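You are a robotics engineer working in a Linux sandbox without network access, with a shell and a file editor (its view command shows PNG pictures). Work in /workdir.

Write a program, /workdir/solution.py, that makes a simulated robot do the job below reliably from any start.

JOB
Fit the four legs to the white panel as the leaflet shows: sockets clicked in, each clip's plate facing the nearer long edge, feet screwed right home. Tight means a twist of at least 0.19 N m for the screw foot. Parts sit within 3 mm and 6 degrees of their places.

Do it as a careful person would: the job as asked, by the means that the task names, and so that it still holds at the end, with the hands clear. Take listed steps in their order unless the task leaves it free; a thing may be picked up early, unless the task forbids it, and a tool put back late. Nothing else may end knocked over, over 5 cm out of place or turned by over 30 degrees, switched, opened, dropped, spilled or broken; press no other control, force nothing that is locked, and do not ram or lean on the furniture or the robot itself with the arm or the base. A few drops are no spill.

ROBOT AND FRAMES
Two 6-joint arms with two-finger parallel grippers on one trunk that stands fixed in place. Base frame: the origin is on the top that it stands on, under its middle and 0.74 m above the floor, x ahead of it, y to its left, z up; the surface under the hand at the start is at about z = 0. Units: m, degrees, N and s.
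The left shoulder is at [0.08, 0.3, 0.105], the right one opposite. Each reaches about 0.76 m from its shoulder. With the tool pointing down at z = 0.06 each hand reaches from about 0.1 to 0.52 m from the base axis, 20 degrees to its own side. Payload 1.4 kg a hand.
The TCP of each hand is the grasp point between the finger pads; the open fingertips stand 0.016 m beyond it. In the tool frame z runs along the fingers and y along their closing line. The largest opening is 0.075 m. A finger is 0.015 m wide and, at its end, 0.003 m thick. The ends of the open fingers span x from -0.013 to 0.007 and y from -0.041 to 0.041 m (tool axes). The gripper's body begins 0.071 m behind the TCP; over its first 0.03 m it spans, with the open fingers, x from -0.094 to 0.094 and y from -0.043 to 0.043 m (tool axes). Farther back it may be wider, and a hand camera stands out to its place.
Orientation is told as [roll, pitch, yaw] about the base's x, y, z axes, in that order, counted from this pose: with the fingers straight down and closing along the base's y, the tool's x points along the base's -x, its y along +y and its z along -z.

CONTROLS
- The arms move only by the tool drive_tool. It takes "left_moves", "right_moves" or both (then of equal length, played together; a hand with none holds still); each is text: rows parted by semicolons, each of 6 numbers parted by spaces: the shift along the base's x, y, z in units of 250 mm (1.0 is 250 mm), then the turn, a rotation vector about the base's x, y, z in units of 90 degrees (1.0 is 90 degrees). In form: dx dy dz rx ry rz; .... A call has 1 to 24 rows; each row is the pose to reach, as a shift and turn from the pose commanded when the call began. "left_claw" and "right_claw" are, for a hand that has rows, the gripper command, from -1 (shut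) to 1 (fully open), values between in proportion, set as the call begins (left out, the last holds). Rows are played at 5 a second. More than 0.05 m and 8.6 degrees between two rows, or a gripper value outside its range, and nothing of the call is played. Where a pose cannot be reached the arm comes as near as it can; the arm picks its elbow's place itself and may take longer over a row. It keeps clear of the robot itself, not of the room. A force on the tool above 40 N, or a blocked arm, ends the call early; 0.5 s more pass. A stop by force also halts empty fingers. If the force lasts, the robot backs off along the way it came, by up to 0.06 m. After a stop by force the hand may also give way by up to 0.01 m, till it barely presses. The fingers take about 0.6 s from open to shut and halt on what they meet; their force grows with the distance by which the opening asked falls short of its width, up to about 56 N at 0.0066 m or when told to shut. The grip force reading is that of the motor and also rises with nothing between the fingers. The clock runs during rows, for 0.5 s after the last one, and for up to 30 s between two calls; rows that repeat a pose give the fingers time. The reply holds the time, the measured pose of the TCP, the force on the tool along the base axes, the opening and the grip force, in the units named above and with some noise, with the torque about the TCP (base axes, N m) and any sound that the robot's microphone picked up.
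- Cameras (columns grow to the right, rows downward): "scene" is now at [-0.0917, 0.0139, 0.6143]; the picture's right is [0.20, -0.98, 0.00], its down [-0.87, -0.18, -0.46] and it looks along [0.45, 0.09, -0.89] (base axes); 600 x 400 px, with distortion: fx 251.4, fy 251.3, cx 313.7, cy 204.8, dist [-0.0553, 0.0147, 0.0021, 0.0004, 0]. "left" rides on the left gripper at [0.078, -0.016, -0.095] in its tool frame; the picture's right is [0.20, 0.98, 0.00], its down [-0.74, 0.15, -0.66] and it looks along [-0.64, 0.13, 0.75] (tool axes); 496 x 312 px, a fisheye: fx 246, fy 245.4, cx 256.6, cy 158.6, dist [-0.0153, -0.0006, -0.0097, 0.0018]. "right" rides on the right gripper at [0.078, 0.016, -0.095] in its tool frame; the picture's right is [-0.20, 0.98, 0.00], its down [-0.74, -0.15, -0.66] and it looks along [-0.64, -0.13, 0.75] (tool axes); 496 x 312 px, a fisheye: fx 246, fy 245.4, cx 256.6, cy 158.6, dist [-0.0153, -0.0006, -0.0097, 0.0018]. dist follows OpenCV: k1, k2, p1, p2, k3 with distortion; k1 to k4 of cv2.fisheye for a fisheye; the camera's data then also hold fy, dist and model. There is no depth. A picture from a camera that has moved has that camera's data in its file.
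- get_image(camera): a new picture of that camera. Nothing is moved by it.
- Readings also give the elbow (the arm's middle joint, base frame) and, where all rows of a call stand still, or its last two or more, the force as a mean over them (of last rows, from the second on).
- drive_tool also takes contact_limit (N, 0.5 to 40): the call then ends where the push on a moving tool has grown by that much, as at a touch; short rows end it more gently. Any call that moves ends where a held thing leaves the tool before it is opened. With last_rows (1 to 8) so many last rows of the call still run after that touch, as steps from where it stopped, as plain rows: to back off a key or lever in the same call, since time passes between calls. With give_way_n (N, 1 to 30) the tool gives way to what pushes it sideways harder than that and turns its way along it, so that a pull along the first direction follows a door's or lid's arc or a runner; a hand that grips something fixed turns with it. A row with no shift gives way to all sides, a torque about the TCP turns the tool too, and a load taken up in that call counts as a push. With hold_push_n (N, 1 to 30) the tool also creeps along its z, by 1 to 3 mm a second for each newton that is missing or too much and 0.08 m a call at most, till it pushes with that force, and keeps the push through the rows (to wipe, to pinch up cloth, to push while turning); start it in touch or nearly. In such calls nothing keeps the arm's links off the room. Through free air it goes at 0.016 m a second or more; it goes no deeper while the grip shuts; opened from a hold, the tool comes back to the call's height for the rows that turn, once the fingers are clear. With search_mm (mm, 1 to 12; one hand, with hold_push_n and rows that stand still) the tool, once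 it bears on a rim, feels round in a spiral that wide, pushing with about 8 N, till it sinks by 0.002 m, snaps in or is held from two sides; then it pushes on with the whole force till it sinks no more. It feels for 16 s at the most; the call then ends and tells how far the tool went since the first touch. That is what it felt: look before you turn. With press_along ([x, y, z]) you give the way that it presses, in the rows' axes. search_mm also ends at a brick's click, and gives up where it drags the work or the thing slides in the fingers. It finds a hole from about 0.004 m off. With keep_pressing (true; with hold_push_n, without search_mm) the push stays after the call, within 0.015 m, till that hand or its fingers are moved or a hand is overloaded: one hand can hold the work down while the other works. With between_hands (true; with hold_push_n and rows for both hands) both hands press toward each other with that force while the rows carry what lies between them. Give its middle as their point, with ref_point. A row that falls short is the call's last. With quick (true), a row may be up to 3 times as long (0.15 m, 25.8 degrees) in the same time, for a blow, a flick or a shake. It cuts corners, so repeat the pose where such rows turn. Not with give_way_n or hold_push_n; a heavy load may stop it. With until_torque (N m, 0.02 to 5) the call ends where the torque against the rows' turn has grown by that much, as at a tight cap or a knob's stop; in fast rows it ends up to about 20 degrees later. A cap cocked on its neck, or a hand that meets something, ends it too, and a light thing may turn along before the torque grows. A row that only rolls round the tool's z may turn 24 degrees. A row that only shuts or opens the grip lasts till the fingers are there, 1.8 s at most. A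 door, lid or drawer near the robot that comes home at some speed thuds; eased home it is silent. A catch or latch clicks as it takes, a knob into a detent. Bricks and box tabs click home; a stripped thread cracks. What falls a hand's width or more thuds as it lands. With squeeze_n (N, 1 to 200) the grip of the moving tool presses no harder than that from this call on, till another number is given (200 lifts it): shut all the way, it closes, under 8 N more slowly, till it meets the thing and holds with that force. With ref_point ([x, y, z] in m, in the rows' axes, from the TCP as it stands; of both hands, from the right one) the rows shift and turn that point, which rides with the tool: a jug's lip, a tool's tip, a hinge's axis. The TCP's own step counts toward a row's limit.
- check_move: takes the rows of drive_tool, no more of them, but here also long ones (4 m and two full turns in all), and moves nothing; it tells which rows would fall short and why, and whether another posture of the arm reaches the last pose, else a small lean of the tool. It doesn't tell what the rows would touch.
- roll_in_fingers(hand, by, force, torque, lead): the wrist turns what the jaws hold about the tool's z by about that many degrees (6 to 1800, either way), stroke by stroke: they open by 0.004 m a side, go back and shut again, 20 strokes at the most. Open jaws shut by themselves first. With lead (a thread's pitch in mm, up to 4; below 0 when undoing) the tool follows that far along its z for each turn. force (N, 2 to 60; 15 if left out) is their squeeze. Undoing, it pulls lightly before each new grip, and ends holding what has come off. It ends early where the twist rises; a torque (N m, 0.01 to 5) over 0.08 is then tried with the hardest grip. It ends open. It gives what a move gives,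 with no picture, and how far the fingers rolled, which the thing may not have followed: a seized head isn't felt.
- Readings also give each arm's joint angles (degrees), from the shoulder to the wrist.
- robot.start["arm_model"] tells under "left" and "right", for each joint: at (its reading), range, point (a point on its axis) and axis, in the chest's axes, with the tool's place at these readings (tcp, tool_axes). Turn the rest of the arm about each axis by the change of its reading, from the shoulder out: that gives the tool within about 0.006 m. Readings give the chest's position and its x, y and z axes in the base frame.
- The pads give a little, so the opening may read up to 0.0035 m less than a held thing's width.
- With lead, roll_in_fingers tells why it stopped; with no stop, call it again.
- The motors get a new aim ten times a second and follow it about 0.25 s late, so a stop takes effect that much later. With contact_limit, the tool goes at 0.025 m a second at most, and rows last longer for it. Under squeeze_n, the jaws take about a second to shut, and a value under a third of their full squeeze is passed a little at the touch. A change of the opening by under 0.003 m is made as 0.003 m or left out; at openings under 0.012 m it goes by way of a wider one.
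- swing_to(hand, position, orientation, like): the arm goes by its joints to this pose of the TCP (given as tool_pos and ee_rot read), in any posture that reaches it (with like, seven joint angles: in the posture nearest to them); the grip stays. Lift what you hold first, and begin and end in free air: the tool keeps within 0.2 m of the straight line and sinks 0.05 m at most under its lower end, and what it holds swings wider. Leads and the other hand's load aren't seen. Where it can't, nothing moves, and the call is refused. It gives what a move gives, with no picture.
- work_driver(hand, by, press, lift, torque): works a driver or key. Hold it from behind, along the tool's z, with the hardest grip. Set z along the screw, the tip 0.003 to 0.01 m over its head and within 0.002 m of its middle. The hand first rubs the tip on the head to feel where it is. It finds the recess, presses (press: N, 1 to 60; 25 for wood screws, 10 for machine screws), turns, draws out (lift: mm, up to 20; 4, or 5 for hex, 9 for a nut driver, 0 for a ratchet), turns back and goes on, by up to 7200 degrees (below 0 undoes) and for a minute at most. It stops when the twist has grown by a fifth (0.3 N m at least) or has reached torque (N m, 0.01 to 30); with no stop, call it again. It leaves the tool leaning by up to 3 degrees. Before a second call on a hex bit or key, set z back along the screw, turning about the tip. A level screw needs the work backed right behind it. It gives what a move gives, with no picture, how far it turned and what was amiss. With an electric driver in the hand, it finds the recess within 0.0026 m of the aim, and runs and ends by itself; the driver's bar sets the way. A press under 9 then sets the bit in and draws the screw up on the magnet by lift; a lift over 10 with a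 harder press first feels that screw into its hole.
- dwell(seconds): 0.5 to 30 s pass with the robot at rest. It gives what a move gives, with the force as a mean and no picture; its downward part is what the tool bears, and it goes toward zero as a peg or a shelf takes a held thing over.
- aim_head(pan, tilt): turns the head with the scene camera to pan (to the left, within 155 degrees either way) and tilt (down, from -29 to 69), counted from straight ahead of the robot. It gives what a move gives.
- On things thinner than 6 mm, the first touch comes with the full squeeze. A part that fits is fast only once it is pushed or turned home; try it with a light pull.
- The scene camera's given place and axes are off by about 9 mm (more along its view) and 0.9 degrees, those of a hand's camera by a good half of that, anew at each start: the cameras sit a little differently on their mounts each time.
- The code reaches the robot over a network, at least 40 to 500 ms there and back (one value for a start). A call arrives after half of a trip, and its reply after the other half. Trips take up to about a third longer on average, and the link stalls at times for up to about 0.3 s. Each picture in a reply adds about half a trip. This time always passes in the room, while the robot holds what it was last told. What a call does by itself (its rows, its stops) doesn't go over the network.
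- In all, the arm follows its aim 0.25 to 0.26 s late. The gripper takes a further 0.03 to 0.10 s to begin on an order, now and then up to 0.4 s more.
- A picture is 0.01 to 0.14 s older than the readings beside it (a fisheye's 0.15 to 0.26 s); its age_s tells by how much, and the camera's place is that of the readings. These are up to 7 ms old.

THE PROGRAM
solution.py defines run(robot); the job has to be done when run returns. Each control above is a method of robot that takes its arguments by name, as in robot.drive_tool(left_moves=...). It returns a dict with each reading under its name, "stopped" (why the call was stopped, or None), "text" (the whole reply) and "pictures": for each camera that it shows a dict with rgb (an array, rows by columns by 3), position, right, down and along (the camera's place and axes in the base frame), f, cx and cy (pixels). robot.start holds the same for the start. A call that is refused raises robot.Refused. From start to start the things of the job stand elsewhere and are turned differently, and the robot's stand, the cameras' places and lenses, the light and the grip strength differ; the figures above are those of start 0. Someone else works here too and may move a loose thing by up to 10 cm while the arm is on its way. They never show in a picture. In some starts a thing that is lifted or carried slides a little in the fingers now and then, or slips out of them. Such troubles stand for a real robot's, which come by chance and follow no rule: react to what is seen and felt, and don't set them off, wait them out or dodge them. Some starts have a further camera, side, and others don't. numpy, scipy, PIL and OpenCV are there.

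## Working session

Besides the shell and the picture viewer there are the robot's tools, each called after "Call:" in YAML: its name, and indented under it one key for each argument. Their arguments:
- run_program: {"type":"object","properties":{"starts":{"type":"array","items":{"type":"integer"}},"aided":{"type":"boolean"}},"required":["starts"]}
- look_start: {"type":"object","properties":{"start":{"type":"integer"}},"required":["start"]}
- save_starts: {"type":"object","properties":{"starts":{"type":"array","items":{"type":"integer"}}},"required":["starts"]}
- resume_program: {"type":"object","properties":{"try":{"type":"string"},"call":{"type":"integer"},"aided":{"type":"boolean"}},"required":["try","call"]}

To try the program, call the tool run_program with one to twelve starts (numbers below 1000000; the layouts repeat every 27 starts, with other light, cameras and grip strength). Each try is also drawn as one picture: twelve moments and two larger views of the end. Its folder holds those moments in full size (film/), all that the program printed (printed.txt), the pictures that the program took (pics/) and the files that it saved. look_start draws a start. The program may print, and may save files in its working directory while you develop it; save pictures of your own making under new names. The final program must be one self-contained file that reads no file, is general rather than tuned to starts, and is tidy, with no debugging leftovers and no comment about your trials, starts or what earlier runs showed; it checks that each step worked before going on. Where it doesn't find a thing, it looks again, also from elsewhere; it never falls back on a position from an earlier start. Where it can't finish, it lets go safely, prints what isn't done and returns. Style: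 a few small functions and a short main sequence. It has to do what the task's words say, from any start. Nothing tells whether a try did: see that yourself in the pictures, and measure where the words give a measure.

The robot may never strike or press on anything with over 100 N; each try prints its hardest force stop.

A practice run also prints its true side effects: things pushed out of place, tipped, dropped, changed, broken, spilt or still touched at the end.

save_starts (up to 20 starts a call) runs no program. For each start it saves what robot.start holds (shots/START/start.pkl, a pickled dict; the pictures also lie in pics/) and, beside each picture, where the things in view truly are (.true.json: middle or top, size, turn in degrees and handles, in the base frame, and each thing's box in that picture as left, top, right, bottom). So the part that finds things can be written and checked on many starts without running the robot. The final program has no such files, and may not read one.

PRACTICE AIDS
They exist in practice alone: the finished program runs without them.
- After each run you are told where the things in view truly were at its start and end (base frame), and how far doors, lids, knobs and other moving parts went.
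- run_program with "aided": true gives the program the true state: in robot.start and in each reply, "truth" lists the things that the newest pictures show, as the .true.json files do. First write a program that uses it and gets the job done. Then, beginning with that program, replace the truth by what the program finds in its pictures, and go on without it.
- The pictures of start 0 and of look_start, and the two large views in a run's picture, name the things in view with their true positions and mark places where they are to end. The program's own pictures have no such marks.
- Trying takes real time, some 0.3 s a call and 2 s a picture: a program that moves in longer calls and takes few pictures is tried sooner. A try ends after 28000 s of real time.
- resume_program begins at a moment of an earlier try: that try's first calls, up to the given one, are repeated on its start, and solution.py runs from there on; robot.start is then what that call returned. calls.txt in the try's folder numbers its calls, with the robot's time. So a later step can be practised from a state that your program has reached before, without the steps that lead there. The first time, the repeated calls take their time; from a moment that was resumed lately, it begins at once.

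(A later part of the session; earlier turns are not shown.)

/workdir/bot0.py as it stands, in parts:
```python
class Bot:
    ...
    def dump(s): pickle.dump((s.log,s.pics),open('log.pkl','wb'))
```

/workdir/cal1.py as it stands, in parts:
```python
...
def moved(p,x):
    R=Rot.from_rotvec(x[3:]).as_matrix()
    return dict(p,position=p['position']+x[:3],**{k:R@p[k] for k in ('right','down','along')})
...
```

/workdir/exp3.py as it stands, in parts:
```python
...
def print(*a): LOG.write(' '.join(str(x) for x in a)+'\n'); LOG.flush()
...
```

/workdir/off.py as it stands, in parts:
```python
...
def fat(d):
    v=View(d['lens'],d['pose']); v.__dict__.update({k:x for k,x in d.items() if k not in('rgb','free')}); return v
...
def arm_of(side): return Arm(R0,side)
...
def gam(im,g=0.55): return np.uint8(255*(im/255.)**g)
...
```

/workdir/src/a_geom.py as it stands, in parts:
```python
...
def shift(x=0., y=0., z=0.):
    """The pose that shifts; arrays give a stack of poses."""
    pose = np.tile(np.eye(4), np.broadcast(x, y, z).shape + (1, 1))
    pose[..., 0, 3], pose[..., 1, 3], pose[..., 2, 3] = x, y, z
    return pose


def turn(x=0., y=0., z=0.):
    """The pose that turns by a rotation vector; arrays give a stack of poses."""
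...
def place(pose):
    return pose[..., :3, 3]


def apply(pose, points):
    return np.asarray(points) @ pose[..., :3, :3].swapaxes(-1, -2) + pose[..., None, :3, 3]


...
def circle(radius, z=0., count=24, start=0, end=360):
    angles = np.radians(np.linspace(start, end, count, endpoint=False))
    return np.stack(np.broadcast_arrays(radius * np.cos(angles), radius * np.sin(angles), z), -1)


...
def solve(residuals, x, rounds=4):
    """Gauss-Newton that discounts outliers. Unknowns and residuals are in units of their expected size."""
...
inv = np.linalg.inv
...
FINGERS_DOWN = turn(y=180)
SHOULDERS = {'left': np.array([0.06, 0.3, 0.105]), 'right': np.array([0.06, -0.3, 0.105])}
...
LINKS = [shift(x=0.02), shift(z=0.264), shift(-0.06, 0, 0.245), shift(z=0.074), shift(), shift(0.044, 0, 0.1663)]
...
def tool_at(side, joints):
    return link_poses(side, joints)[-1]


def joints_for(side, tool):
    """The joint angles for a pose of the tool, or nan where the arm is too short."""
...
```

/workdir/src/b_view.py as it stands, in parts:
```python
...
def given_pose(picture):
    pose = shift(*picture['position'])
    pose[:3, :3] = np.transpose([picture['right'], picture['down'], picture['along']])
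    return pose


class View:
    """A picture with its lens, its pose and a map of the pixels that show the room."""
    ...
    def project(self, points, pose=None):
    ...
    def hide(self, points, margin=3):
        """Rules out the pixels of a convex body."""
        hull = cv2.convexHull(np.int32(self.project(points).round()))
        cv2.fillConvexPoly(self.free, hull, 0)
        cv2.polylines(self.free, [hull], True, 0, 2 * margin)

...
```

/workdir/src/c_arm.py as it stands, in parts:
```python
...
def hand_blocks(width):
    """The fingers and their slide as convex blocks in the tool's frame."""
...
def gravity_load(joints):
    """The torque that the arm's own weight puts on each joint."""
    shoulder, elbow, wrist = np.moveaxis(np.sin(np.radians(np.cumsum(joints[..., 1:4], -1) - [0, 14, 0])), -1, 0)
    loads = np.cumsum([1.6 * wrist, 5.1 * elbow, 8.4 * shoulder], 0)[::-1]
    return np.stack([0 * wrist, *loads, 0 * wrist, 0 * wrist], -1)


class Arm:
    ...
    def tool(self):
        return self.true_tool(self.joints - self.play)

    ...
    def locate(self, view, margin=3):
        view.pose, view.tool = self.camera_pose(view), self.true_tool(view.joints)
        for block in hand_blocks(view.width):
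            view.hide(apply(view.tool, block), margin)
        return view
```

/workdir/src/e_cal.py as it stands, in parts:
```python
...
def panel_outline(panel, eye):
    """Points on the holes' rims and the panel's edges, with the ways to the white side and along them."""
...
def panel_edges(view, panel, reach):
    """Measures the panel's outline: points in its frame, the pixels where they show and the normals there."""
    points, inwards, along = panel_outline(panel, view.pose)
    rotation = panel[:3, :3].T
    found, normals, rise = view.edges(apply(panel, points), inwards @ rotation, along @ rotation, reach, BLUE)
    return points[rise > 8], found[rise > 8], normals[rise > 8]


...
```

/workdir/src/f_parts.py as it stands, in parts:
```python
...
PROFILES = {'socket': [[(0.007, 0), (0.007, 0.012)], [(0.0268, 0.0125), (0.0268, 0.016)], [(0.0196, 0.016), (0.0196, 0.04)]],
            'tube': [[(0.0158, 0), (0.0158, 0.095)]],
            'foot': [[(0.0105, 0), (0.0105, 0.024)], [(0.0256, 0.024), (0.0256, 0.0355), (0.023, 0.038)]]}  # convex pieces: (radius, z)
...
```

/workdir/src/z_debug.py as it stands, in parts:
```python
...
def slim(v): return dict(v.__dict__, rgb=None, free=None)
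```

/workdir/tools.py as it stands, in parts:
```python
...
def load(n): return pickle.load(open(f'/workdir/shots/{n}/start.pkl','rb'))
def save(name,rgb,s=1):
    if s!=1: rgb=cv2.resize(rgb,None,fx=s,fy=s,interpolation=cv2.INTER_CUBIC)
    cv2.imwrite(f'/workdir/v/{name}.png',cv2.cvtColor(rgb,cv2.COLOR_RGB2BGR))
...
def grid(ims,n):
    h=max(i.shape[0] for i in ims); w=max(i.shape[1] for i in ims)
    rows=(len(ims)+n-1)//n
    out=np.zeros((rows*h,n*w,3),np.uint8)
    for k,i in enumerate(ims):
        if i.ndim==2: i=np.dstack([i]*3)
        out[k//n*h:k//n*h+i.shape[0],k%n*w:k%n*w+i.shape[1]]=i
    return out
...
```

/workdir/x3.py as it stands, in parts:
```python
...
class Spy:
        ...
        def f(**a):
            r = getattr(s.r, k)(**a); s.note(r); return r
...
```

View /workdir/v/a.png

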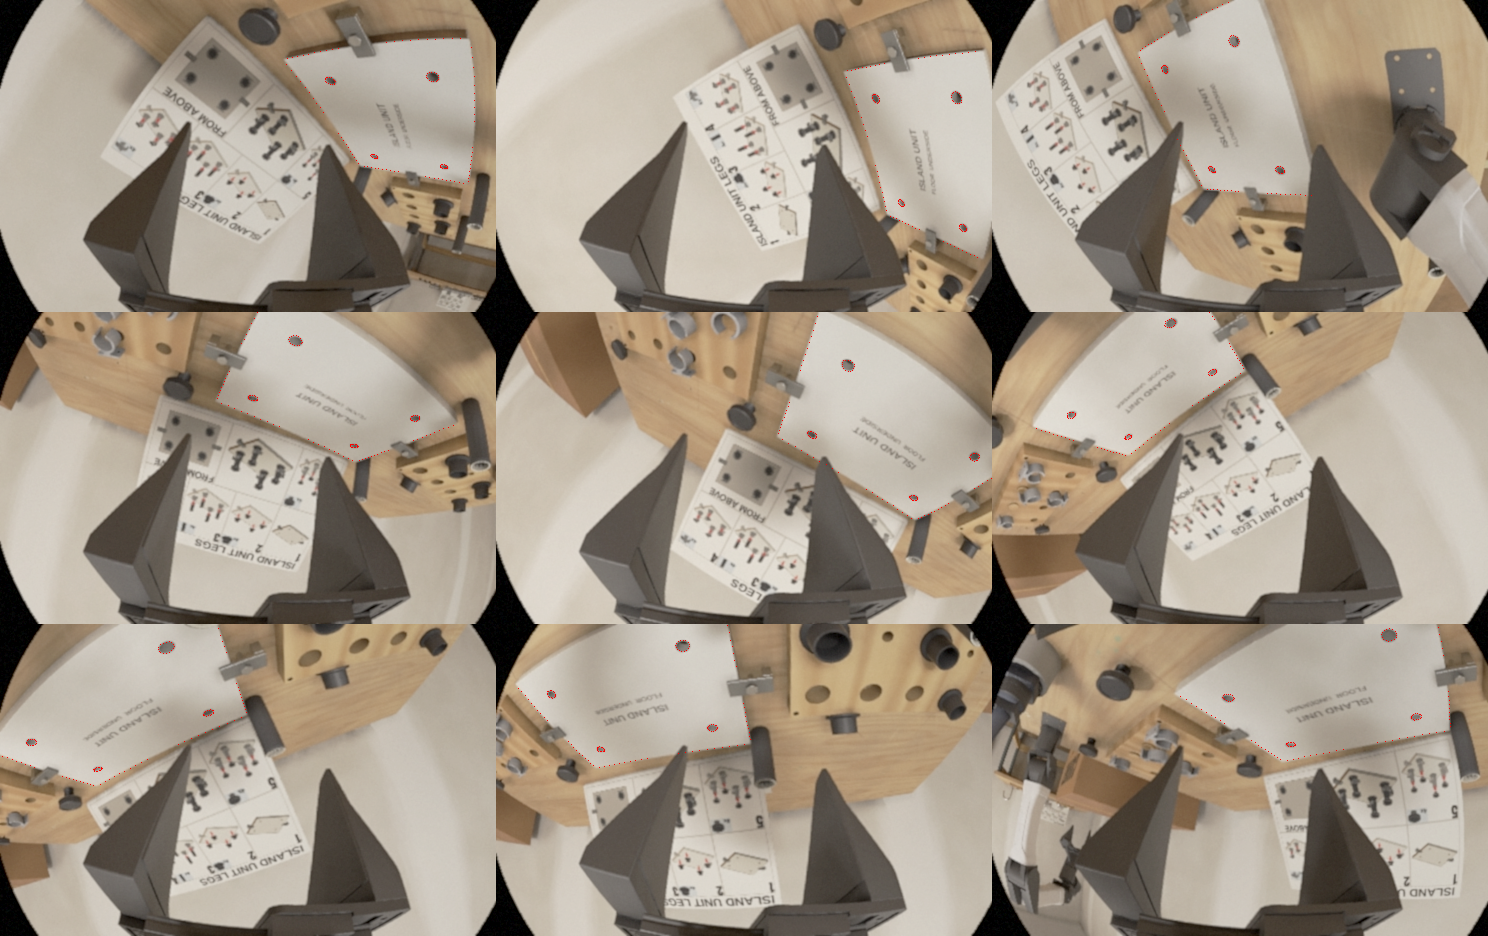

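```bash
cd /workdir && cat > /tmp/a.py <<'E'
import sys; sys.path.insert(0,'/workdir')
from off import *
SH=pickle.load(open('runs/010_start12/shots.pkl','rb')); st=pickle.load(open('runs/010_start12/state.pkl','rb'))
rough,sv,V=pickle.load(open('runs/010_start12/cal.pkl','rb'))
a=arm_of('left'); a.__dict__.update(st['arms']['left'])
panel=st['panel']; held=st['held']
def per_view(v,panel,reaches=(14,8,4,2)):
    P0=v.pose.copy(); x=np.zeros(6)
    def pose(x): 
        P=turn(*x[3:]*3)@P0; P[:3,3]=P0[:3,3]+x[:3]*0.01; return P
    for reach in reaches:
        v.pose=pose(x); p,f,n=panel_edges(v,panel,reach)
        res=lambda x:((v.project(apply(panel,p),pose(x))-f)*n).sum(1)/(0.25*reach)
        x=solve(res,x,5)
    v.pose=pose(x); r=res(x)*0.25*reach
    D=v.pose@inv(P0)
    print(v.joints.round(0),'cam',(x[:3]*10).round(1),(x[3:]*3).round(2),'tip',((place(D@v.tool)-place(v.tool))*1000).round(1),len(p),np.median(abs(r)).round(2))
    return p,f,n
M=[]
for d in V['left']: v=a.locate(fat(d)); M.append((v,per_view(v,panel,(4,2))))
ims=[]
for d in SH[-2:]:
    v=a.locate(fat(d)); 
    for piece in PROFILES['socket']: v.hide(apply(v.tool@held,np.vstack([circle(r,z) for r,z in piece])),3)
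    M.append((v,per_view(v,panel)))
    im=cv2.resize(gam(v.lens['rgb'],0.7),None,fx=2,fy=2,interpolation=cv2.INTER_CUBIC)
    for u in v.project(apply(panel,panel_outline(panel,v.pose)[0]))*2+0.5: cv2.circle(im,tuple(np.int32(u.round())),1,(255,0,0),-1)
    for u in M[-1][1][1]*2+0.5: cv2.circle(im,tuple(np.int32(u.round())),1,(0,255,0),-1)
    ims.append(im[:400])
tools.save('a',tools.grid(ims[-2:],1))
pickle.dump([(slim(v),m) for v,m in M],open('/tmp/M.pkl','wb'))
E
python /tmp/a.py
```

```text
[-56.   4.  88.  69. -37. -93.] cam [-1.   1.   2.5] [-0.42 -0.08 -0.19] tip [-0.7  0.5  2.1] 144 0.12
[-52. -40. 124.  39. -25. -78.] cam [ 1.1 -0.5 -1.5] [ 0.4   0.14 -0.11] tip [ 1.1 -0.6 -1.6] 124 0.14
[-20. -47. 119.  84.   3. -78.] cam [-0.6  1.1  0.6] [-0.33 -0.07 -0.06] tip [-0.4  0.6  0.4] 115 0.14
[-58. -23. 109.  75. -27. -67.] cam [ 0.6 -1.2 -0.8] [0.24 0.07 0.08] tip [ 0.5 -0.9 -0.8] 118 0.14
[-30. -28. 112.  64.  11. -35.] cam [ 0.5 -0.7 -0.8] [ 0.27 -0.05  0.07] tip [ 0.5 -0.3 -0.8] 114 0.13
[ -6. -45. 107.  82. -17.  36.] cam [-1.6 -0.8 -1.2] [-0.2  -0.22  0.06] tip [-1.5 -0.8 -0.7] 116 0.11
[ 13. -45. 129.  58.  -5.  38.] cam [-0.8 -1.5  0.2] [ 0.1  -0.14  0.21] tip [-0.7 -1.   0.5] 115 0.1
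[ 28. -19. 105.  75.   8.  44.] cam [-1.  -0.7  0. ] [ 0.08 -0.04  0.15] tip [-0.9 -0.3  0.1] 118 0.1
[  5. -36. 121.  80.  26.  51.] cam [ 0.1 -0.7 -0.2] [0.28 0.06 0.13] tip [ 0.2 -0.3 -0.7] 119 0.12
[-41. -33. 127.  76. -30.  96.] cam [ 0.2 -1.8 -0.5] [ 0.2   0.04 -0.02] tip [ 0.1 -1.4 -0.7] 122 0.16
[ 10.  18.  92.  63.  -6. -40.] cam [0.3 0.1 4.1] [-0.18 -0.63  0.12] tip [ 1.  -0.   4.4] 41 0.11
[ 10.  19.  98.  55.  -6. -40.] cam [1.1 0.5 5. ] [-0.1  -0.66  0.14] tip [1.8 0.5 5.5] 28 0.06
```

View /workdir/v/a.png

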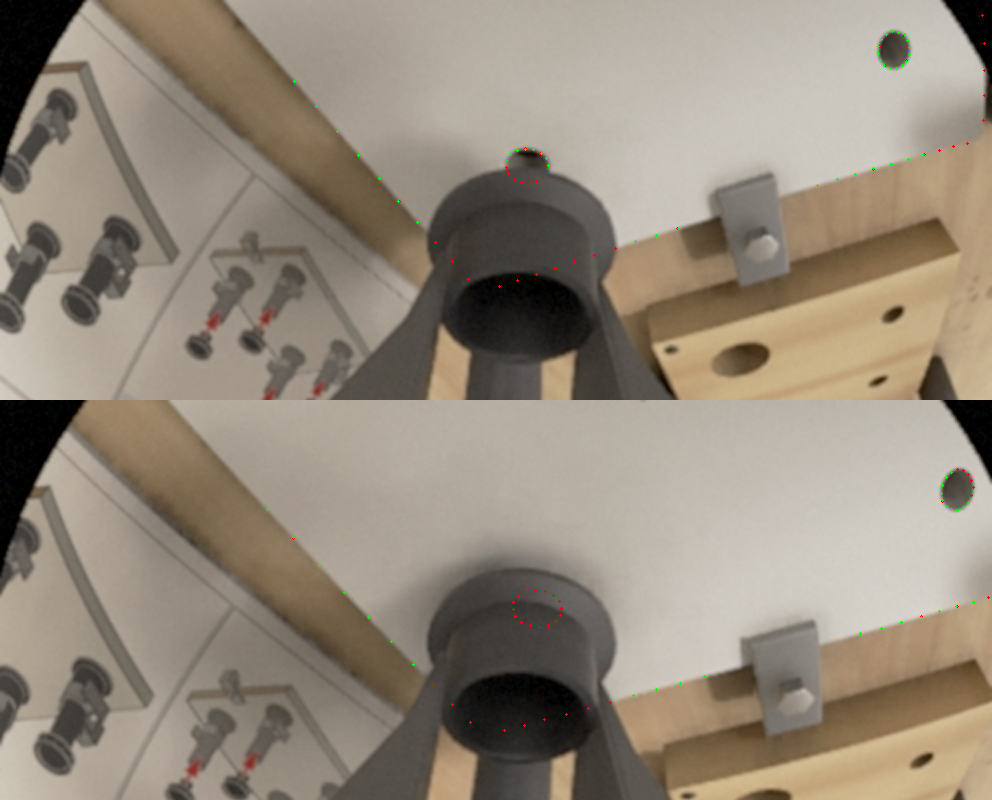

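```bash
cd /workdir && cat cal4.py | head -90; python -c "
import pickle
for n in (0,8,26):
    d=pickle.load(open(f'cal_{n}.pkl','rb')); print(type(d),len(d), type(d[0]) if not isinstance(d,dict) else d.keys())
"; ls runs; cat exp3.py | head -40
```

```text
# bundle adjustment with full information per picture
from cal2 import *
import cal1
from cal1 import C,H,hits
def gn(res,x,it=8,eps=1e-3):
    for _ in range(it):
        r=res(x); J=np.array([(res(x+eps*e)-r)/eps for e in np.eye(len(x))]).T
        w=1/np.sqrt(1+(r/2)**2); x=x-np.linalg.lstsq(J*w[:,None],r*w,rcond=None)[0]
    return x,np.sqrt(np.diag(np.linalg.inv((J*w[:,None]).T@(J*w[:,None]))))
for n in (0,8,26):
    D=pickle.load(open(f'cal_{n}.pkl','rb'))
    log,pics=pickle.load(open(f'runs/005_start{n}/log.pkl','rb'))
    obs=[]
    for k,h,rd_,meta,x,sd in D:
        p=moved(pics[k],x); o,q,nn=hits(p,2); e=((project(p,cal1.P)-q)*nn).sum(1); o&=abs(e)<1.2
        Q=ik(h,np.array(rd_[h+'_tool_pos']),rot_of(rd_[h+'_ee_rot'])); Qp=jq(h,pics[k-1]['reading'])
        obs.append((h,Q,np.sign(Q-Qp),grav(h,Q),meta,o,q[o],nn[o],fk(h,Q)))
    for name,use,gl in (('off',[1]*12+[0]*12,[1,1,0,1,1,1,1,1,1,0,1]),('off+b',[1]*12+[0]*6+[1]*6,[1,1,0,1,1,1,1,1,1,0,1]),('off+g+b',[1]*24,[1,1,0,1,1,1,1,1,1,0,1]),('off+g+b+f+z',[1]*24,[1]*11)):
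        use=np.array(use*2+gl)>0; pri=np.r_[([3]*6+[5]*3+[.5]*3+[.3]*6+[.3]*6)*2,[100]*11]
        def res(y,raw=False):
            X=np.zeros(len(use)); X[use]=y; out=[]; Rz=rv([0,0,X[51]])
            P=cal1.P-C; N=cal1.N; K=cal1.K
            P=P-N*(K==0)[:,None]*X[52]/1e3+(K==1)[:,None]*N*X[53]/1e3+(K==2)[:,None]*N*X[54]/1e3+(K==0)[:,None]*np.sign(P)*[X[55],X[56],0]/1e3
            P=P@Rz.T+C+X[48:51]/1e3
            for h,q,s,g,pic,o,uv,nn,(p0,R0) in obs:
                x=X[:24] if h=='left' else X[24:48]
                p,R=fk(h,q+x[:6]+x[12:18]*g+x[18:24]*s)
                cp=p+R@(R0.T@(pic['position']-p0)+x[6:9]/1e3); cR=R@rv(x[9:12])@R0.T@axes(pic)
                out.append(((project_c(dict(pic,f=pic['f']*(1+X[57]/100),fy=pic['fy']*(1+X[57]/100)),(P[o]-cp)@cR)-uv)*nn).sum(1)-X[58])
            return out if raw else np.r_[np.concatenate(out)/0.5,y/pri[use]]
        y,sd=gn(res,np.zeros(use.sum()),5); X=np.zeros(len(use)); X[use]=y; o=res(y,True)
        print(n,name,'panel',np.round(X[48:],2))
        for h,x in (('left',X[:24]),('right',X[24:48])):
            print('   ',h[0],'rms %.2f'%np.sqrt(np.mean(np.concatenate([a for a,b in zip(o,obs) if b[0]==h])**2)),'q',np.round(x[:6],1),'cam',np.round(x[6:12],1),'g',np.round(x[13:18],2),'b',np.round(x[18:24],2))
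<class 'list'> 33 <class 'tuple'>
<class 'list'> 53 <class 'tuple'>
<class 'list'> 49 <class 'tuple'>
002_start1
004_start0
005_start0
005_start26
005_start8
006_start8
007_start0
007_start12
007_start17
008_start0
008_start12
009_start0
009_start1
009_start12
009_start5
010_start12
LOG=open('log.txt','w')
def print(*a): LOG.write(' '.join(str(x) for x in a)+'\n'); LOG.flush()
W=np.array([.2,.35,.5,.3,.3,.3])
def run(robot):
    b=Bot(robot); rng=np.random.default_rng(1); h='left'
    try:
        cmd=ik(h,*b.pose(h))
        def to(q,hold=0):
            nonlocal cmd
            p0,R0=fk(h,cmd); p,R=fk(h,q); b.shift(h,p-p0,Rot.from_matrix(R@R0.T).as_rotvec(degrees=True),hold=hold); cmd=q.copy()
        for trial in range(12):
            while True:
                p=rng.uniform([0.25,0.0,0.13],[0.42,0.3,0.16]); R=orient(np.degrees(np.arctan2(p[1]-0.3,p[0]-0.06)),rng.uniform(15,30))
                if margin(h,p,R)>4: break
            qt=ik(h,p,R); to(ik(h,p+[0,0,0.02],R)); out=[]
            prev=None
            for it in range(8):
                q=ik(h,*b.pose(h)); e=qt-q; s=np.sign(e)*(abs(e)>0.06); lead=cmd-q
                if it==0: new=qt+s*W*0.7
                elif trial%3==0: new=cmd+e
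                elif trial%3==1: new=cmd+s*(abs(e)+np.maximum(0,0.6*W-s*lead))
                else: new=cmd+s*(abs(e)*0.8+np.maximum(0,0.3*W-s*lead)+0.08*(abs(q-prev)<0.05))
                prev=q; to(new); out.append(np.linalg.norm(b.pose(h)[0]-p)*1000)
                if trial<3: print('   ',np.round(cmd-qt,2),np.round(ik(h,*b.pose(h))-qt,2))
            b.call('dwell',seconds=3)
            print(trial%3,np.round(out,1),np.round((b.pose(h)[0]-p)*1000,1))
        # hand seen by the other hand
        b.move('right',[0.33,-0.13,0.2],orient(90,45))
        for yaw,tilt,claw in ((0,20,1),(0,20,-1),(-90,20,1),(-135,20,1),(60,20,1)):
            b.move('left',[0.33,0.1,0.14],orient(yaw,tilt),claw=claw,hold=3); b.look('right','hand')
            b.move('right',[0.33,-0.10,0.17],orient(90,60)); b.look('right','hand')
            b.move('right',[0.33,-0.13,0.2],orient(90,45))
        b.move('right',[0.33,-0.2,0.17],orient(20,25))
        b.move('left',[0.35,0.15,0.14],orient(0,25),claw=1)
        b.move('left',[0.50,0.15,0.10],orient(0,40)); b.look('left','leaflet')
        b.move('left',[0.55,0.14,0.10],orient(0,45)); b.look('left','leaflet')
        b.move('left',[0.35,0.25,0.16],orient(0,25))
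        b.move('right',[0.27,-0.17,0.15],orient(20,10))
        for yaw,tilt in ((0,0),(45,10),(90,10),(-60,10),(0,35)):
            R=orient(yaw,tilt); b.move('right',np.array([0.259,-0.17,0.035])-R@[0.012,0,0.045],R); b.look('right','clip')
```

```bash
cd /workdir && cat > cal5.py <<'E'
import sys,io,contextlib
from off import *
import cal1 as c1
def views_of(n):
    D=pickle.load(open(f'cal_{n}.pkl','rb')); log,pics=pickle.load(open(f'runs/005_start{n}/log.pkl','rb'))
    out=[]
    for k,h,rd,meta,x,sd in D:
        def J(rd):
            T=shift(*rd[h+'_tool_pos']); T[:3,:3]=Rotation.from_euler('xyz',rd[h+'_ee_rot'],degrees=True).as_matrix(); return joints_for(h,T@FINGERS_DOWN)
        p=pics[k]; v=View(p,given_pose(c1.moved(p,x))); v.joints=J(rd); v.s=np.sign(v.joints-J(pics[k-1]['reading'])); v.h=h
        v.on_tool=inv(tool_at(h,v.joints))@given_pose(p)
        for b in hand_blocks(rd[h+'_grip_width']): v.hide(apply(v.pose@inv(v.on_tool),b),6)
        out.append(v)
    return out
ALL={}
for n in (0,8,26):
    V=views_of(n); panel=shift(*c1.C); rows=[]
    for v in V:
        P0=v.pose.copy(); x=np.zeros(6)
        def pose(x):
            P=turn(*x[3:]*3)@P0; P[:3,3]=P0[:3,3]+x[:3]*0.01; return P
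        for reach in (4,2,2):
            v.pose=pose(x); p,f,nn=panel_edges(v,panel,reach)
            res=lambda x:((v.project(apply(panel,p),pose(x))-f)*nn).sum(1)/0.4
            x=solve(res,x,4)
        v.pose=pose(x); r=res(x)*0.4; ok=abs(r)<0.6
        rows.append((slim(v),p[ok],f[ok],nn[ok])); print(n,v.h,v.joints.round(0),ok.sum(),r[ok].std().round(2))
    ALL[n]=rows
pickle.dump((c1.C,ALL),open('/tmp/ALL.pkl','wb'))
E
head -30 cal1.py; python cal5.py 2>&1 | tail -140
```

```text
from lib0 import *
from tools import *
from scipy.optimize import least_squares
from scipy import ndimage as ndi
import sys
ZP=0.018
C=np.array([0.35,0.15,ZP]); H=C+np.array([[.07,.1,0],[.07,-.1,0],[-.07,.1,0],[-.07,-.1,0]])
def blobs(p):
    b=p['rgb'][...,2].astype(np.float32); r=p['rgb'][...,0].astype(np.float32)
    cl=cv2.morphologyEx(cv2.GaussianBlur(b,(0,0),0.8),cv2.MORPH_CLOSE,cv2.getStructuringElement(cv2.MORPH_ELLIPSE,(29,29)))
    m=(b<0.72*cl).astype(np.uint8)
    n,lab,st,ce=cv2.connectedComponentsWithStats(m); out=[]
    for i in range(1,n):
        if not 12<st[i,4]<600 or st[i,4]<0.55*st[i,2]*st[i,3]: continue
        if st[i,0]<1 or st[i,1]<1: continue
        ring=(cv2.dilate((lab==i).astype(np.uint8),np.ones((11,11)))>0)&~(cv2.dilate((lab==i).astype(np.uint8),np.ones((5,5)))>0)
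        if b[ring].std()/b[ring].mean()>0.06 or b[ring].mean()/r[ring].mean()<0.8: continue
        out.append(ce[i])
    return np.array(out).reshape(-1,2)
def moved(p,x):
    R=Rot.from_rotvec(x[3:]).as_matrix()
    return dict(p,position=p['position']+x[:3],**{k:R@p[k] for k in ('right','down','along')})
def samp(g,uv): return ndi.map_coordinates(g,[uv[...,1],uv[...,0]],order=1,mode='nearest')
def model():
    P=[];N=[];K=[]
    a=np.linspace(0,2*np.pi,16,endpoint=False); u=np.c_[np.cos(a),np.sin(a),a*0]
    for h in H: P+=list(h+0.0062*u); N+=list(-u); K+=[0]*16
    for s in (1,-1):
        for y in np.linspace(-0.14,0.14,29): P.append(C+[s*0.12,y,0]); N.append([s,0,0]); K.append(1)
        for x in np.linspace(-0.11,0.11,23):
0 left [ 18.  -1. 102.  76.   9.  62.] 104 0.14
0 left [-27. -36. 121.  71.  -5. -15.] 120 0.19
0 left [-11. -11. 104.  73.  11.  82.] 94 0.2
0 left [-37. -31. 132.  41. -10. -21.] 100 0.19
0 left [-29. -19. 117.  70.   4. -39.] 87 0.16
0 left [-18. -19. 122.  44.   5.  28.] 91 0.17
0 left [-32. -12. 103.  77.  -5. -12.] 111 0.17
0 left [  7. -27. 119.  73.  13.  26.] 100 0.16
0 left [ 12. -16. 114.  55.  21.  55.] 127 0.2
0 left [-31. -15. 109.  73.   4. -41.] 90 0.17
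0 left [-44.   1.  90.  81.  -4. -40.] 109 0.16
0 left [19.  3. 89. 73. 26. 74.] 134 0.18
0 left [ 16. -12. 110.  75.  27.  57.] 103 0.18
0 left [ 12. -13.  98.  81.   6.  48.] 121 0.16
0 left [ -5. -18. 102.  77.  20.  59.] 99 0.18
0 left [ -1. -26. 120.  58.  19.  24.] 97 0.18
0 left [-17. -25. 118.  81.   4. -27.] 113 0.18
0 right [ 33.   3.  91.  48.  -9. -22.] 105 0.13
0 right [ 38.   3. 102.  43. -17. -34.] 128 0.21
0 right [59.  4. 98. 48.  3. -4.] 110 0.21
0 right [ 42.  20.  71.  66. -14. -48.] 114 0.18
0 right [ 32.  11.  86.  55. -29. -45.] 117 0.17
0 right [ 40. -15. 102.  79. -20. -49.] 86 0.22
0 right [ 45.  -7. 111.  42. -14.  -2.] 95 0.2
0 right [ 46.  10.  86.  64. -17. -23.] 111 0.17
0 right [ 69. -18. 110.  59.  26.  46.] 121 0.16
0 right [ 39.   4.  98.  52. -14.  -4.] 124 0.18
0 right [58.  8. 91. 49. 21. 17.] 97 0.17
0 right [ 54.  -8. 109.  47.  -1. -27.] 104 0.18
0 right [49.  9. 88. 65. -3.  8.] 109 0.2
0 right [ 48.  12.  79.  71.  10. -14.] 109 0.17
0 right [ 28.  -0. 103.  57. -12. -22.] 111 0.21
0 right [ 38. -20. 113.  73.  -2.   4.] 113 0.17
8 left [ 19.  -1. 101.  77.  10.  61.] 108 0.16
8 left [-53. -31. 119.  71. -14.  -9.] 116 0.18
8 left [-28. -36. 120.  71.  -6. -15.] 119 0.19
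8 left [-11. -11. 105.  72.  10.  81.] 95 0.19
8 left [-37. -31. 132.  41. -11. -21.] 109 0.18
8 left [-29. -19. 117.  69.   4. -40.] 92 0.16
8 left [-43. -16. 109.  73.  -9. -88.] 94 0.19
8 left [ -53.  -15.  109.   75.  -16. -100.] 86 0.19
8 left [-15. -14. 116.  64.   2. 108.] 115 0.21
8 left [-33. -12. 103.  77.  -5. -13.] 113 0.16
8 left [ -81.   19.   80.   76.  -42. -101.] 110 0.22
8 left [  7. -26. 118.  74.  13.  26.] 99 0.18
8 left [ 11. -17. 115.  55.  21.  55.] 118 0.19
8 left [-31. -15. 109.  73.   4. -40.] 91 0.16
8 left [-12.  -7. 102.  73.   7.   5.] 110 0.17
8 left [-45.  -6.  90.  72. -12. -55.] 98 0.14
8 left [-43.   1.  90.  81.  -3. -39.] 107 0.18
8 left [-55. -18. 117.  65. -16. -72.] 90 0.18
8 left [ 22. -16. 112.  83.  10.  62.] 86 0.19
8 left [-41. -35. 117.  68. -20. -47.] 98 0.16
8 left [-55. -11. 103.  78. -19. -60.] 107 0.18
8 left [18.  2. 88. 73. 25. 73.] 126 0.18
8 left [-34. -26. 113.  72. -10.  -1.] 94 0.19
8 left [-55. -13. 117.  70. -32. -55.] 120 0.18
8 left [ 16. -12. 111.  74.  27.  57.] 107 0.17
8 left [-51. -16. 110.  76. -20. -52.] 115 0.16
8 left [ 12. -14.  98.  80.   7.  48.] 121 0.18
8 left [-59.  -8. 110.  64. -33. -50.] 120 0.18
8 left [ -5. -18. 101.  77.  21.  59.] 100 0.19
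8 left [-40. -42. 118.  66.  -9.   7.] 96 0.18
8 left [ -1. -26. 120.  58.  20.  24.] 98 0.17
8 left [ -8. -48. 128.  74.   5.  44.] 112 0.18
8 left [  3. -11. 116.  71.  39.  95.] 89 0.21
8 left [-16. -25. 118.  81.   4. -26.] 113 0.19
8 left [-11. -28. 127.  51.  25.  43.] 97 0.17
8 left [-38. -23. 110.  65. -18. -41.] 98 0.18
8 right [ 33.   3.  91.  49.  -9. -22.] 102 0.17
8 right [ 38.   4. 102.  43. -16. -34.] 113 0.18
8 right [59.  4. 98. 47.  3. -5.] 96 0.15
8 right [ 42.  20.  71.  66. -14. -48.] 108 0.16
8 right [ 31.  12.  83.  57. -29. -45.] 106 0.16
8 right [ 41. -16. 102.  79. -19. -48.] 83 0.2
8 right [ 45.  -7. 112.  41. -14.  -2.] 91 0.21
8 right [ 46.  10.  86.  64. -18. -23.] 104 0.16
8 right [ 69. -18. 110.  59.  26.  45.] 115 0.17
8 right [ 40.   5.  99.  51. -14.  -3.] 116 0.16
8 right [61. 20. 74. 47. -4. 11.] 95 0.18
8 right [58.  8. 90. 49. 22. 17.] 96 0.15
8 right [ 55. -21. 113.  73.   8.   6.] 80 0.17
8 right [ 54.  -8. 109.  48.  -2. -27.] 109 0.19
8 right [49.  9. 89. 65. -3.  7.] 94 0.16
8 right [ 48.  12.  78.  71.  11. -13.] 103 0.15
8 right [ 37. -19. 112.  74.  -2.   2.] 116 0.21
26 left [ 18.  -0. 101.  77.   9.  61.] 105 0.17
26 left [-55. -30. 118.  71. -15. -10.] 116 0.18
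26 left [-26. -36. 121.  71.  -5. -14.] 118 0.17
26 left [-11. -11. 104.  72.  11.  81.] 99 0.2
26 left [-36. -31. 132.  41. -11. -21.] 108 0.2
26 left [-28. -19. 117.  70.   4. -39.] 102 0.19
26 left [-43. -16. 109.  73.  -9. -88.] 85 0.18
26 left [ -53.  -15.  109.   76.  -16. -100.] 97 0.18
26 left [-17. -19. 123.  43.   5.  28.] 94 0.16
26 left [-15. -14. 116.  64.   3. 108.] 111 0.21
26 left [-32. -12. 103.  77.  -5. -12.] 113 0.19
26 left [ -81.   20.   80.   76.  -42. -101.] 111 0.21
26 left [  7. -27. 118.  74.  13.  26.] 101 0.16
26 left [ 11. -16. 114.  54.  21.  54.] 107 0.19
26 left [-31. -14. 109.  73.   4. -41.] 88 0.18
26 left [-12.  -8. 102.  73.   7.   5.] 113 0.16
26 left [-45.  -6.  91.  71. -12. -55.] 98 0.17
26 left [-43.   1.  90.  81.  -3. -39.] 95 0.19
26 left [-55. -17. 117.  66. -16. -72.] 92 0.18
26 left [ 22. -16. 114.  81.  11.  62.] 90 0.19
26 left [-42. -34. 116.  68. -21. -48.] 98 0.16
26 left [ -59.  -10.  107.   75.  -15. -107.] 84 0.19
26 left [-54. -11. 103.  78. -18. -60.] 96 0.15
26 left [19.  2. 90. 72. 26. 74.] 129 0.21
26 left [-34. -24. 112.  72. -10.  -2.] 94 0.2
26 left [-55. -14. 116.  71. -33. -54.] 122 0.2
26 left [ 16. -14. 113.  73.  27.  58.] 109 0.17
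26 left [-50. -16. 110.  76. -20. -52.] 101 0.17
26 left [ 12. -14.  99.  80.   6.  48.] 119 0.14
26 left [-59.  -7. 109.  64. -33. -50.] 113 0.2
26 left [ -5. -18. 102.  77.  20.  59.] 99 0.17
26 left [-41. -41. 117.  67. -10.   6.] 98 0.14
26 left [  0. -25. 120.  57.  20.  25.] 98 0.16
26 left [ -7. -48. 128.  74.   6.  45.] 109 0.21
26 left [  3. -11. 115.  72.  39.  96.] 95 0.21
26 left [-16. -25. 118.  81.   4. -27.] 111 0.18
26 left [-10. -28. 127.  51.  25.  44.] 98 0.18
26 left [-38. -22. 109.  66. -18. -41.] 98 0.17
26 right [ 33.   3.  91.  49.  -9. -22.] 114 0.22
26 right [59.  5. 96. 49.  3. -5.] 106 0.19
26 right [ 42.  19.  73.  64. -14. -48.] 113 0.21
26 right [ 31.  11.  84.  56. -29. -45.] 127 0.24
26 right [ 45.  -7. 111.  41. -14.  -2.] 84 0.26
26 right [ 46.  11.  85.  64. -18. -24.] 101 0.21
26 right [ 69. -19. 111.  59.  26.  46.] 113 0.2
26 right [ 40.   5.  98.  52. -14.  -4.] 97 0.21
26 right [49. 10. 87. 66. -3.  8.] 93 0.17
26 right [ 48.  12.  79.  71.  11. -13.] 101 0.19
26 right [ 46.  23.  67.  57.  -4. -32.] 105 0.17
```

```bash
cd /workdir && cat > cal6.py <<'E'
from off import *
C,ALL=pickle.load(open('/tmp/ALL.pkl','rb'))
# linearised: per view information matrix on 6-dof camera correction
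def prep(n,h):
    out=[]
    for d,p,f,nn in ALL[n]:
        if d['h']!=h: continue
        v=fat(d); P0=v.pose; W=apply(shift(*C),p)
        def res(x):
            P=P0@shift(*x[:3]/1000)@turn(*x[3:]); return ((v.project(W,P)-f)*nn).sum(1)
        J=np.array([(res(1e-3*e)-res(np.zeros(6)))/1e-3 for e in np.eye(6)]).T
        L=np.linalg.cholesky(J.T@J/len(p)).T
        out.append((v.joints,v.s,v.on_tool,P0,L))
    return [np.array(a) for a in zip(*out)]
TERMS={'off':(6,3),'mount':(6,[4,4,4,.5,.5,.5]),'base':(6,[9,9,9,1,1,1]),'back':(6,.2),'grav':(3,.2),'lin':(6,1),'h1':(12,1),'h2':(12,.4),'h3':(12,.2),'h4':(12,.2),'len':(15,2),'tilt':(15,.4)}
def fit(n,h,names):
    Q,Sg,ON,P0,L=prep_cache.setdefault((n,h),None) or prep_cache.__setitem__((n,h),prep(n,h)) or prep_cache[n,h]
    def unpack(x):
        d={k:np.zeros(TERMS[k][0]) for k in TERMS}; i=0
        for k in names: m=TERMS[k][0]; d[k]=x[i:i+m]*TERMS[k][1]; i+=m
        return d
    def res(x):
        d=unpack(x); r=np.radians(Q); q=Q+d['off']+d['back']*Sg+gravity_load(Q)*np.r_[0,d['grav'],0,0]+d['lin']*(r-r.mean(0))
        for m in (1,2,3,4): q=q+d['h%d'%m][:6]*np.sin(m*r)+d['h%d'%m][6:]*np.cos(m*r)
        P=shift(*SHOULDERS[h])@shift(*d['base'][:3]/1000)@turn(*d['base'][3:])
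        for k,(ax,link) in enumerate(zip('zyyyxz',LINKS)):
            P=P@turn(**{ax:q[:,k]})@link
            if k<5: P=P@shift(*d['len'][3*k:3*k+3]/1000)@turn(*d['tilt'][3*k:3*k+3])
        P=P@ON@shift(*d['mount'][:3]/1000)@turn(*d['mount'][3:]); D=inv(P0)@P
        e=np.c_[place(D)*1000,Rotation.from_matrix(D[:,:3,:3]).as_rotvec(degrees=True)]
        res.e=e
        return np.einsum('vij,vj->vi',L,e).ravel()/0.04
    x=np.zeros(sum(TERMS[k][0] for k in names))
    for _ in range(4):
        r=res(x); J=np.array([(res(x+1e-3*e)-r)/1e-3 for e in np.eye(len(x))]); x=x-np.linalg.solve(J@J.T+np.eye(len(x)),J@r+x)
    r=res(x); dof=np.trace(np.linalg.solve(J@J.T+np.eye(len(x)),J@J.T))
    return np.sqrt((r**2).sum()/(len(r)-dof)*6)*0.04,unpack(x),res.e.std(0)
prep_cache={}
if __name__=='__main__':
  base=['off','mount','base']
  for extra in [[],['back']]+[['back',k] for k in TERMS if k not in base+['back']]+[['back','grav',k] for k in ('lin','h1','h2','h3','len','tilt')]+[['back','h1','h2'],['back','h1','h2','grav'],['back','h1','h2','grav','len','tilt']]:
    print(extra,[ '%.3f'%fit(n,h,base+extra)[0] for n,h in ((8,'left'),(26,'left'),(0,'left'),(8,'right'),(0,'right'))])
E
time python cal6.py
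```

```text
[] ['0.439', '0.500', '0.453', '0.497', '0.491']
['back'] ['0.324', '0.384', '0.332', '0.214', '0.217']
['back', 'grav'] ['0.301', '0.350', '0.296', '0.168', '0.191']
['back', 'lin'] ['0.281', '0.331', '0.251', '0.141', '0.179']
['back', 'h1'] ['0.230', '0.295', '0.215', '0.136', '0.143']
['back', 'h2'] ['0.232', '0.299', '0.216', '0.129', '0.139']
['back', 'h3'] ['0.241', '0.305', '0.218', '0.118', '0.132']
['back', 'h4'] ['0.250', '0.309', '0.223', '0.110', '0.131']
['back', 'len'] ['0.297', '0.331', '0.268', '0.172', '0.192']
['back', 'tilt'] ['0.297', '0.343', '0.312', '0.199', '0.175']
['back', 'grav', 'lin'] ['0.238', '0.291', '0.242', '0.140', '0.175']
['back', 'grav', 'h1'] ['0.226', '0.291', '0.215', '0.131', '0.144']
['back', 'grav', 'h2'] ['0.211', '0.257', '0.216', '0.127', '0.139']
['back', 'grav', 'h3'] ['0.212', '0.252', '0.215', '0.117', '0.133']
['back', 'grav', 'len'] ['0.291', '0.327', '0.244', '0.144', '0.173']
['back', 'grav', 'tilt'] ['0.274', '0.322', '0.283', '0.173', '0.169']
['back', 'h1', 'h2'] ['0.201', '0.242', '0.211', '0.112', '0.132']
['back', 'h1', 'h2', 'grav'] ['0.201', '0.242', '0.210', '0.110', '0.133']
['back', 'h1', 'h2', 'grav', 'len', 'tilt'] ['0.182', '0.206', '0.206', '0.105', '0.113']
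real	0m10.675s
user	0m11.719s
sys	0m0.191s
```

```bash
cd /workdir && cat > cal7.py <<'E'
from cal6 import *
def linear(n,h):
    Q,Sg,ON,P0,L=prep(n,h); _,d,_=fit(n,h,['off','mount','base','back'])
    q0=Q+d['off']
    def res(dq,x):
        P=shift(*SHOULDERS[h])@shift(*(d['base'][:3]+x[:3]*9)/1000)@turn(*d['base'][3:]+x[3:6]); q=q0+dq
        for k,(ax,link) in enumerate(zip('zyyyxz',LINKS)): P=P@turn(**{ax:q[:,k]})@link
        P=P@ON@shift(*(d['mount'][:3]+x[6:9]*4)/1000)@turn(*d['mount'][3:]+x[9:]*.5); D=inv(P0)@P
        e=np.c_[place(D)*1000,Rotation.from_matrix(D[:,:3,:3]).as_rotvec(degrees=True)]
        return np.einsum('vij,vj->vi',L,e)
    r=res(0,np.zeros(12)); Jq=np.array([(res(1e-3*e,np.zeros(12))-r)/1e-3 for e in np.eye(6)]); Jx=np.array([(res(0,1e-3*e)-r)/1e-3 for e in np.eye(12)])
    return Q,Sg,r,Jq,Jx
def ls(r,cols):
    J=np.array([c.ravel() for c in cols])/0.05; y=r.ravel()/0.05; A=J@J.T+np.eye(len(J)); x=-np.linalg.solve(A,J@y); e=y+x@J
    return np.sqrt((e**2).sum()/(len(y)-np.trace(np.linalg.solve(A,J@J.T)))*6)*0.05,x,e.reshape(r.shape)*0.05
if __name__=='__main__':
  for n,h in (8,'left'),(26,'left'):
    Q,Sg,r,Jq,Jx=linear(n,h); cols=list(Jx)+list(Jq*3)+[Jq[j]*Sg[:,j,None]*.2 for j in range(6)]
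    print(n,ls(r,cols)[0],ls(r,cols)[1][-6:]*.2); G=gravity_load(Q)
    for step in range(7):
        c=[]
        for j in range(6):
            for m in [0.5,1,1.5,2,2.5,3,4,5,6,7,8,9,10,12,16,20,40]:
                a=np.radians(Q[:,j,None])*m; new=[Jq[j]*np.sin(a),Jq[j]*np.cos(a)]; s,x,_=ls(r,cols+new); c.append((s,j,m,np.hypot(*x[-2:]),new))
            if 0<j<4: new=[Jq[j]*G[:,j,None]*.2]; s,x,_=ls(r,cols+new); c.append((s,j,'g',x[-1]*.2,new))
        c.sort(key=lambda t:t[0]); print([('%.3f'%t[0],t[1],t[2],'%.2f'%t[3]) for t in c[:5]]); cols+=c[0][-1]
E
time python cal7.py
```

```text
8 0.32363200156400856 [-0.1227  0.0074 -0.0349 -0.0423 -0.0459  0.0056]
[('0.275', 1, 0.5, '5.61'), ('0.275', 1, 1, '1.72'), ('0.277', 1, 1.5, '0.80'), ('0.279', 1, 2, '0.48'), ('0.282', 1, 2.5, '0.32')]
[('0.246', 1, 7, '0.10'), ('0.248', 1, 6, '0.11'), ('0.249', 1, 8, '0.08'), ('0.253', 1, 5, '0.14'), ('0.253', 1, 9, '0.07')]
[('0.220', 1, 4, '1.05'), ('0.221', 1, 5, '0.92'), ('0.222', 1, 3, '1.39'), ('0.223', 1, 6, '1.19'), ('0.226', 1, 2.5, '1.53')]
[('0.200', 4, 6, '0.05'), ('0.200', 4, 5, '0.06'), ('0.201', 4, 7, '0.05'), ('0.203', 4, 4, '0.08'), ('0.203', 4, 8, '0.04')]
[('0.192', 1, 8, '1.36'), ('0.193', 1, 6, '3.16'), ('0.193', 1, 9, '0.50'), ('0.194', 2, 5, '0.05'), ('0.194', 2, 6, '0.05')]
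[('0.184', 1, 20, '0.03'), ('0.185', 2, 7, '0.04'), ('0.186', 2, 8, '0.03'), ('0.186', 1, 16, '0.04'), ('0.186', 2, 6, '0.05')]
[('0.178', 3, 'g', '0.10'), ('0.180', 1, 'g', '0.10'), ('0.180', 3, 0.5, '0.58'), ('0.180', 2, 'g', '0.06'), ('0.180', 3, 1, '0.24')]
26 0.38288998844331423 [-0.1427 -0.0055 -0.0403 -0.0362 -0.0541  0.0006]
[('0.341', 1, 0.5, '4.98'), ('0.342', 1, 1, '1.53'), ('0.345', 1, 1.5, '0.73'), ('0.348', 1, 2, '0.44'), ('0.352', 1, 2.5, '0.30')]
[('0.286', 1, 6, '0.18'), ('0.287', 1, 7, '0.15'), ('0.291', 1, 5, '0.23'), ('0.294', 1, 8, '0.12'), ('0.297', 1, 4, '0.36')]
[('0.262', 1, 4, '1.55'), ('0.262', 1, 5, '1.92'), ('0.266', 1, 3, '1.52'), ('0.267', 1, 7, '0.94'), ('0.268', 2, 5, '0.10')]
[('0.242', 4, 7, '0.05'), ('0.243', 4, 8, '0.04'), ('0.244', 4, 6, '0.05'), ('0.247', 4, 5, '0.06'), ('0.247', 4, 9, '0.04')]
[('0.226', 1, 8, '1.02'), ('0.226', 1, 9, '0.49'), ('0.228', 1, 10, '0.28'), ('0.228', 1, 7, '2.37'), ('0.230', 3, 16, '0.04')]
[('0.217', 3, 16, '0.03'), ('0.218', 3, 12, '0.03'), ('0.219', 2, 6, '0.05'), ('0.219', 2, 7, '0.04'), ('0.219', 2, 5, '0.06')]
[('0.207', 2, 6, '0.06'), ('0.208', 2, 5, '0.07'), ('0.209', 2, 7, '0.04'), ('0.209', 2, 4, '0.07'), ('0.211', 2, 3, '0.08')]
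real	0m1.301s
user	0m1.303s
sys	0m0.194s
```

```bash
cd /workdir && cat > cal8.py <<'E'
from cal7 import *
for n,h in (8,'left'),(26,'left'):
    Q,Sg,r,Jq,Jx=linear(n,h); cols=list(Jx)+list(Jq*3)+[Jq[j]*Sg[:,j,None]*.2 for j in (0,2,3,4,5)]; G=gravity_load(Q)
    N=len(Q); cols+=[Jq[j]*G[:,j,None]*.1 for j in (2,3)]
    j=1
    s,x,e=ls(r,cols+[Jq[j]*np.eye(N)[k][:,None]*1 for k in range(N)]); print(n,s)
    for k in np.argsort(G[:,1]): print('  %.2f %5.2f %+d'%(G[k,1],x[-N:][k],Sg[k,1]),Q[k].round(0))
E
time python cal8.py
```

```text
8 0.1857768407399254
  -0.85 -0.61 -1 [ -8. -48. 128.  74.   5.  44.]
  -0.14 -0.03 -1 [-40. -42. 118.  66.  -9.   7.]
  0.51 -0.03 -1 [-28. -36. 120.  71.  -6. -15.]
  0.70 -0.07 -1 [-41. -35. 117.  68. -20. -47.]
  1.20  0.02 -1 [-53. -31. 119.  71. -14.  -9.]
  1.61 -0.02 -1 [-16. -25. 118.  81.   4. -26.]
  1.70  0.08 -1 [  7. -26. 118.  74.  13.  26.]
  1.76  0.08 -1 [-37. -31. 132.  41. -11. -21.]
  1.78  0.03 -1 [-34. -26. 113.  72. -10.  -1.]
  1.97  0.06 -1 [-11. -28. 127.  51.  25.  43.]
  2.14  0.17 +1 [ -1. -26. 120.  58.  20.  24.]
  2.39 -0.04 +1 [-38. -23. 110.  65. -18. -41.]
  2.65  0.02 -1 [ -5. -18. 101.  77.  21.  59.]
  2.72  0.05 -1 [-29. -19. 117.  69.   4. -40.]
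  2.75  0.12 -1 [ 22. -16. 112.  83.  10.  62.]
  2.91  0.00 -1 [-55. -18. 117.  65. -16. -72.]
  3.01 -0.04 -1 [-43. -16. 109.  73.  -9. -88.]
  3.02 -0.08 -1 [-51. -16. 110.  76. -20. -52.]
  3.11 -0.13 +1 [ -53.  -15.  109.   75.  -16. -100.]
  3.19  0.09 +1 [ 12. -14.  98.  80.   7.  48.]
  3.26  0.01 +1 [-31. -15. 109.  73.   4. -40.]
  3.29  0.10 +1 [ 11. -17. 115.  55.  21.  55.]
  3.34 -0.04 +1 [-55. -13. 117.  70. -32. -55.]
  3.49  0.06 +1 [ 16. -12. 111.  74.  27.  57.]
  3.50 -0.06 +1 [-15. -14. 116.  64.   2. 108.]
  3.50  0.01 +1 [-33. -12. 103.  77.  -5. -13.]
  3.63 -0.00 -1 [-55. -11. 103.  78. -19. -60.]
  3.64 -0.00 +1 [  3. -11. 116.  71.  39.  95.]
  3.76  0.05 +1 [-11. -11. 105.  72.  10.  81.]
  4.28  0.06 +1 [-12.  -7. 102.  73.   7.   5.]
  4.36  0.02 +1 [-59.  -8. 110.  64. -33. -50.]
  4.62 -0.00 +1 [-45.  -6.  90.  72. -12. -55.]
  5.04  0.11 +1 [ 19.  -1. 101.  77.  10.  61.]
  5.35 -0.09 +1 [-43.   1.  90.  81.  -3. -39.]
  5.77  0.25 +1 [18.  2. 88. 73. 25. 73.]
  7.97 -0.14 +1 [ -81.   19.   80.   76.  -42. -101.]
26 0.21504330254001214
  -0.87 -0.84 -1 [ -7. -48. 128.  74.   6.  45.]
  -0.09  0.02 -1 [-41. -41. 117.  67. -10.   6.]
  0.48 -0.06 -1 [-26. -36. 121.  71.  -5. -14.]
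  0.76  0.10 -1 [-42. -34. 116.  68. -21. -48.]
  1.29  0.07 -1 [-55. -30. 118.  71. -15. -10.]
  1.62 -0.03 -1 [  7. -27. 118.  74.  13.  26.]
  1.64 -0.09 -1 [-16. -25. 118.  81.   4. -27.]
  1.80  0.12 -1 [-36. -31. 132.  41. -11. -21.]
  1.97 -0.03 -1 [-10. -28. 127.  51.  25.  44.]
  2.06  0.11 -1 [-34. -24. 112.  72. -10.  -2.]
  2.20  0.02 +1 [  0. -25. 120.  57.  20.  25.]
  2.40  0.09 +1 [-38. -22. 109.  66. -18. -41.]
  2.68 -0.10 -1 [ -5. -18. 102.  77.  20.  59.]
  2.72  0.06 -1 [-28. -19. 117.  70.   4. -39.]
  2.80 -0.23 -1 [ 22. -16. 114.  81.  11.  62.]
  2.98  0.13 -1 [-55. -17. 117.  66. -16. -72.]
  2.99 -0.02 -1 [-50. -16. 110.  76. -20. -52.]
  3.02  0.10 -1 [-43. -16. 109.  73.  -9. -88.]
  3.11  0.03 +1 [ -53.  -15.  109.   76.  -16. -100.]
  3.15  0.01 +1 [ 12. -14.  99.  80.   6.  48.]
  3.21  0.12 -1 [-17. -19. 123.  43.   5.  28.]
  3.25  0.04 +1 [-55. -14. 116.  71. -33. -54.]
  3.28 -0.16 +1 [ 16. -14. 113.  73.  27.  58.]
  3.33 -0.01 +1 [-31. -14. 109.  73.   4. -41.]
  3.46 -0.04 +1 [ 11. -16. 114.  54.  21.  54.]
  3.49 -0.04 +1 [-15. -14. 116.  64.   3. 108.]
  3.52  0.06 +1 [-32. -12. 103.  77.  -5. -12.]
  3.62 -0.21 +1 [  3. -11. 115.  72.  39.  96.]
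  3.66  0.10 -1 [-54. -11. 103.  78. -18. -60.]
  3.78 -0.03 +1 [-11. -11. 104.  72.  11.  81.]
  3.87  0.11 +1 [ -59.  -10.  107.   75.  -15. -107.]
  4.25 -0.00 +1 [-12.  -8. 102.  73.   7.   5.]
  4.45  0.11 +1 [-59.  -7. 109.  64. -33. -50.]
  4.55  0.14 +1 [-45.  -6.  91.  71. -12. -55.]
  5.10 -0.14 +1 [ 18.  -0. 101.  77.   9.  61.]
  5.34  0.08 +1 [-43.   1.  90.  81.  -3. -39.]
  5.78  0.11 +1 [19.  2. 90. 72. 26. 74.]
  8.05  0.28 +1 [ -81.   20.   80.   76.  -42. -101.]
real	0m1.248s
user	0m1.234s
sys	0m0.211s
```

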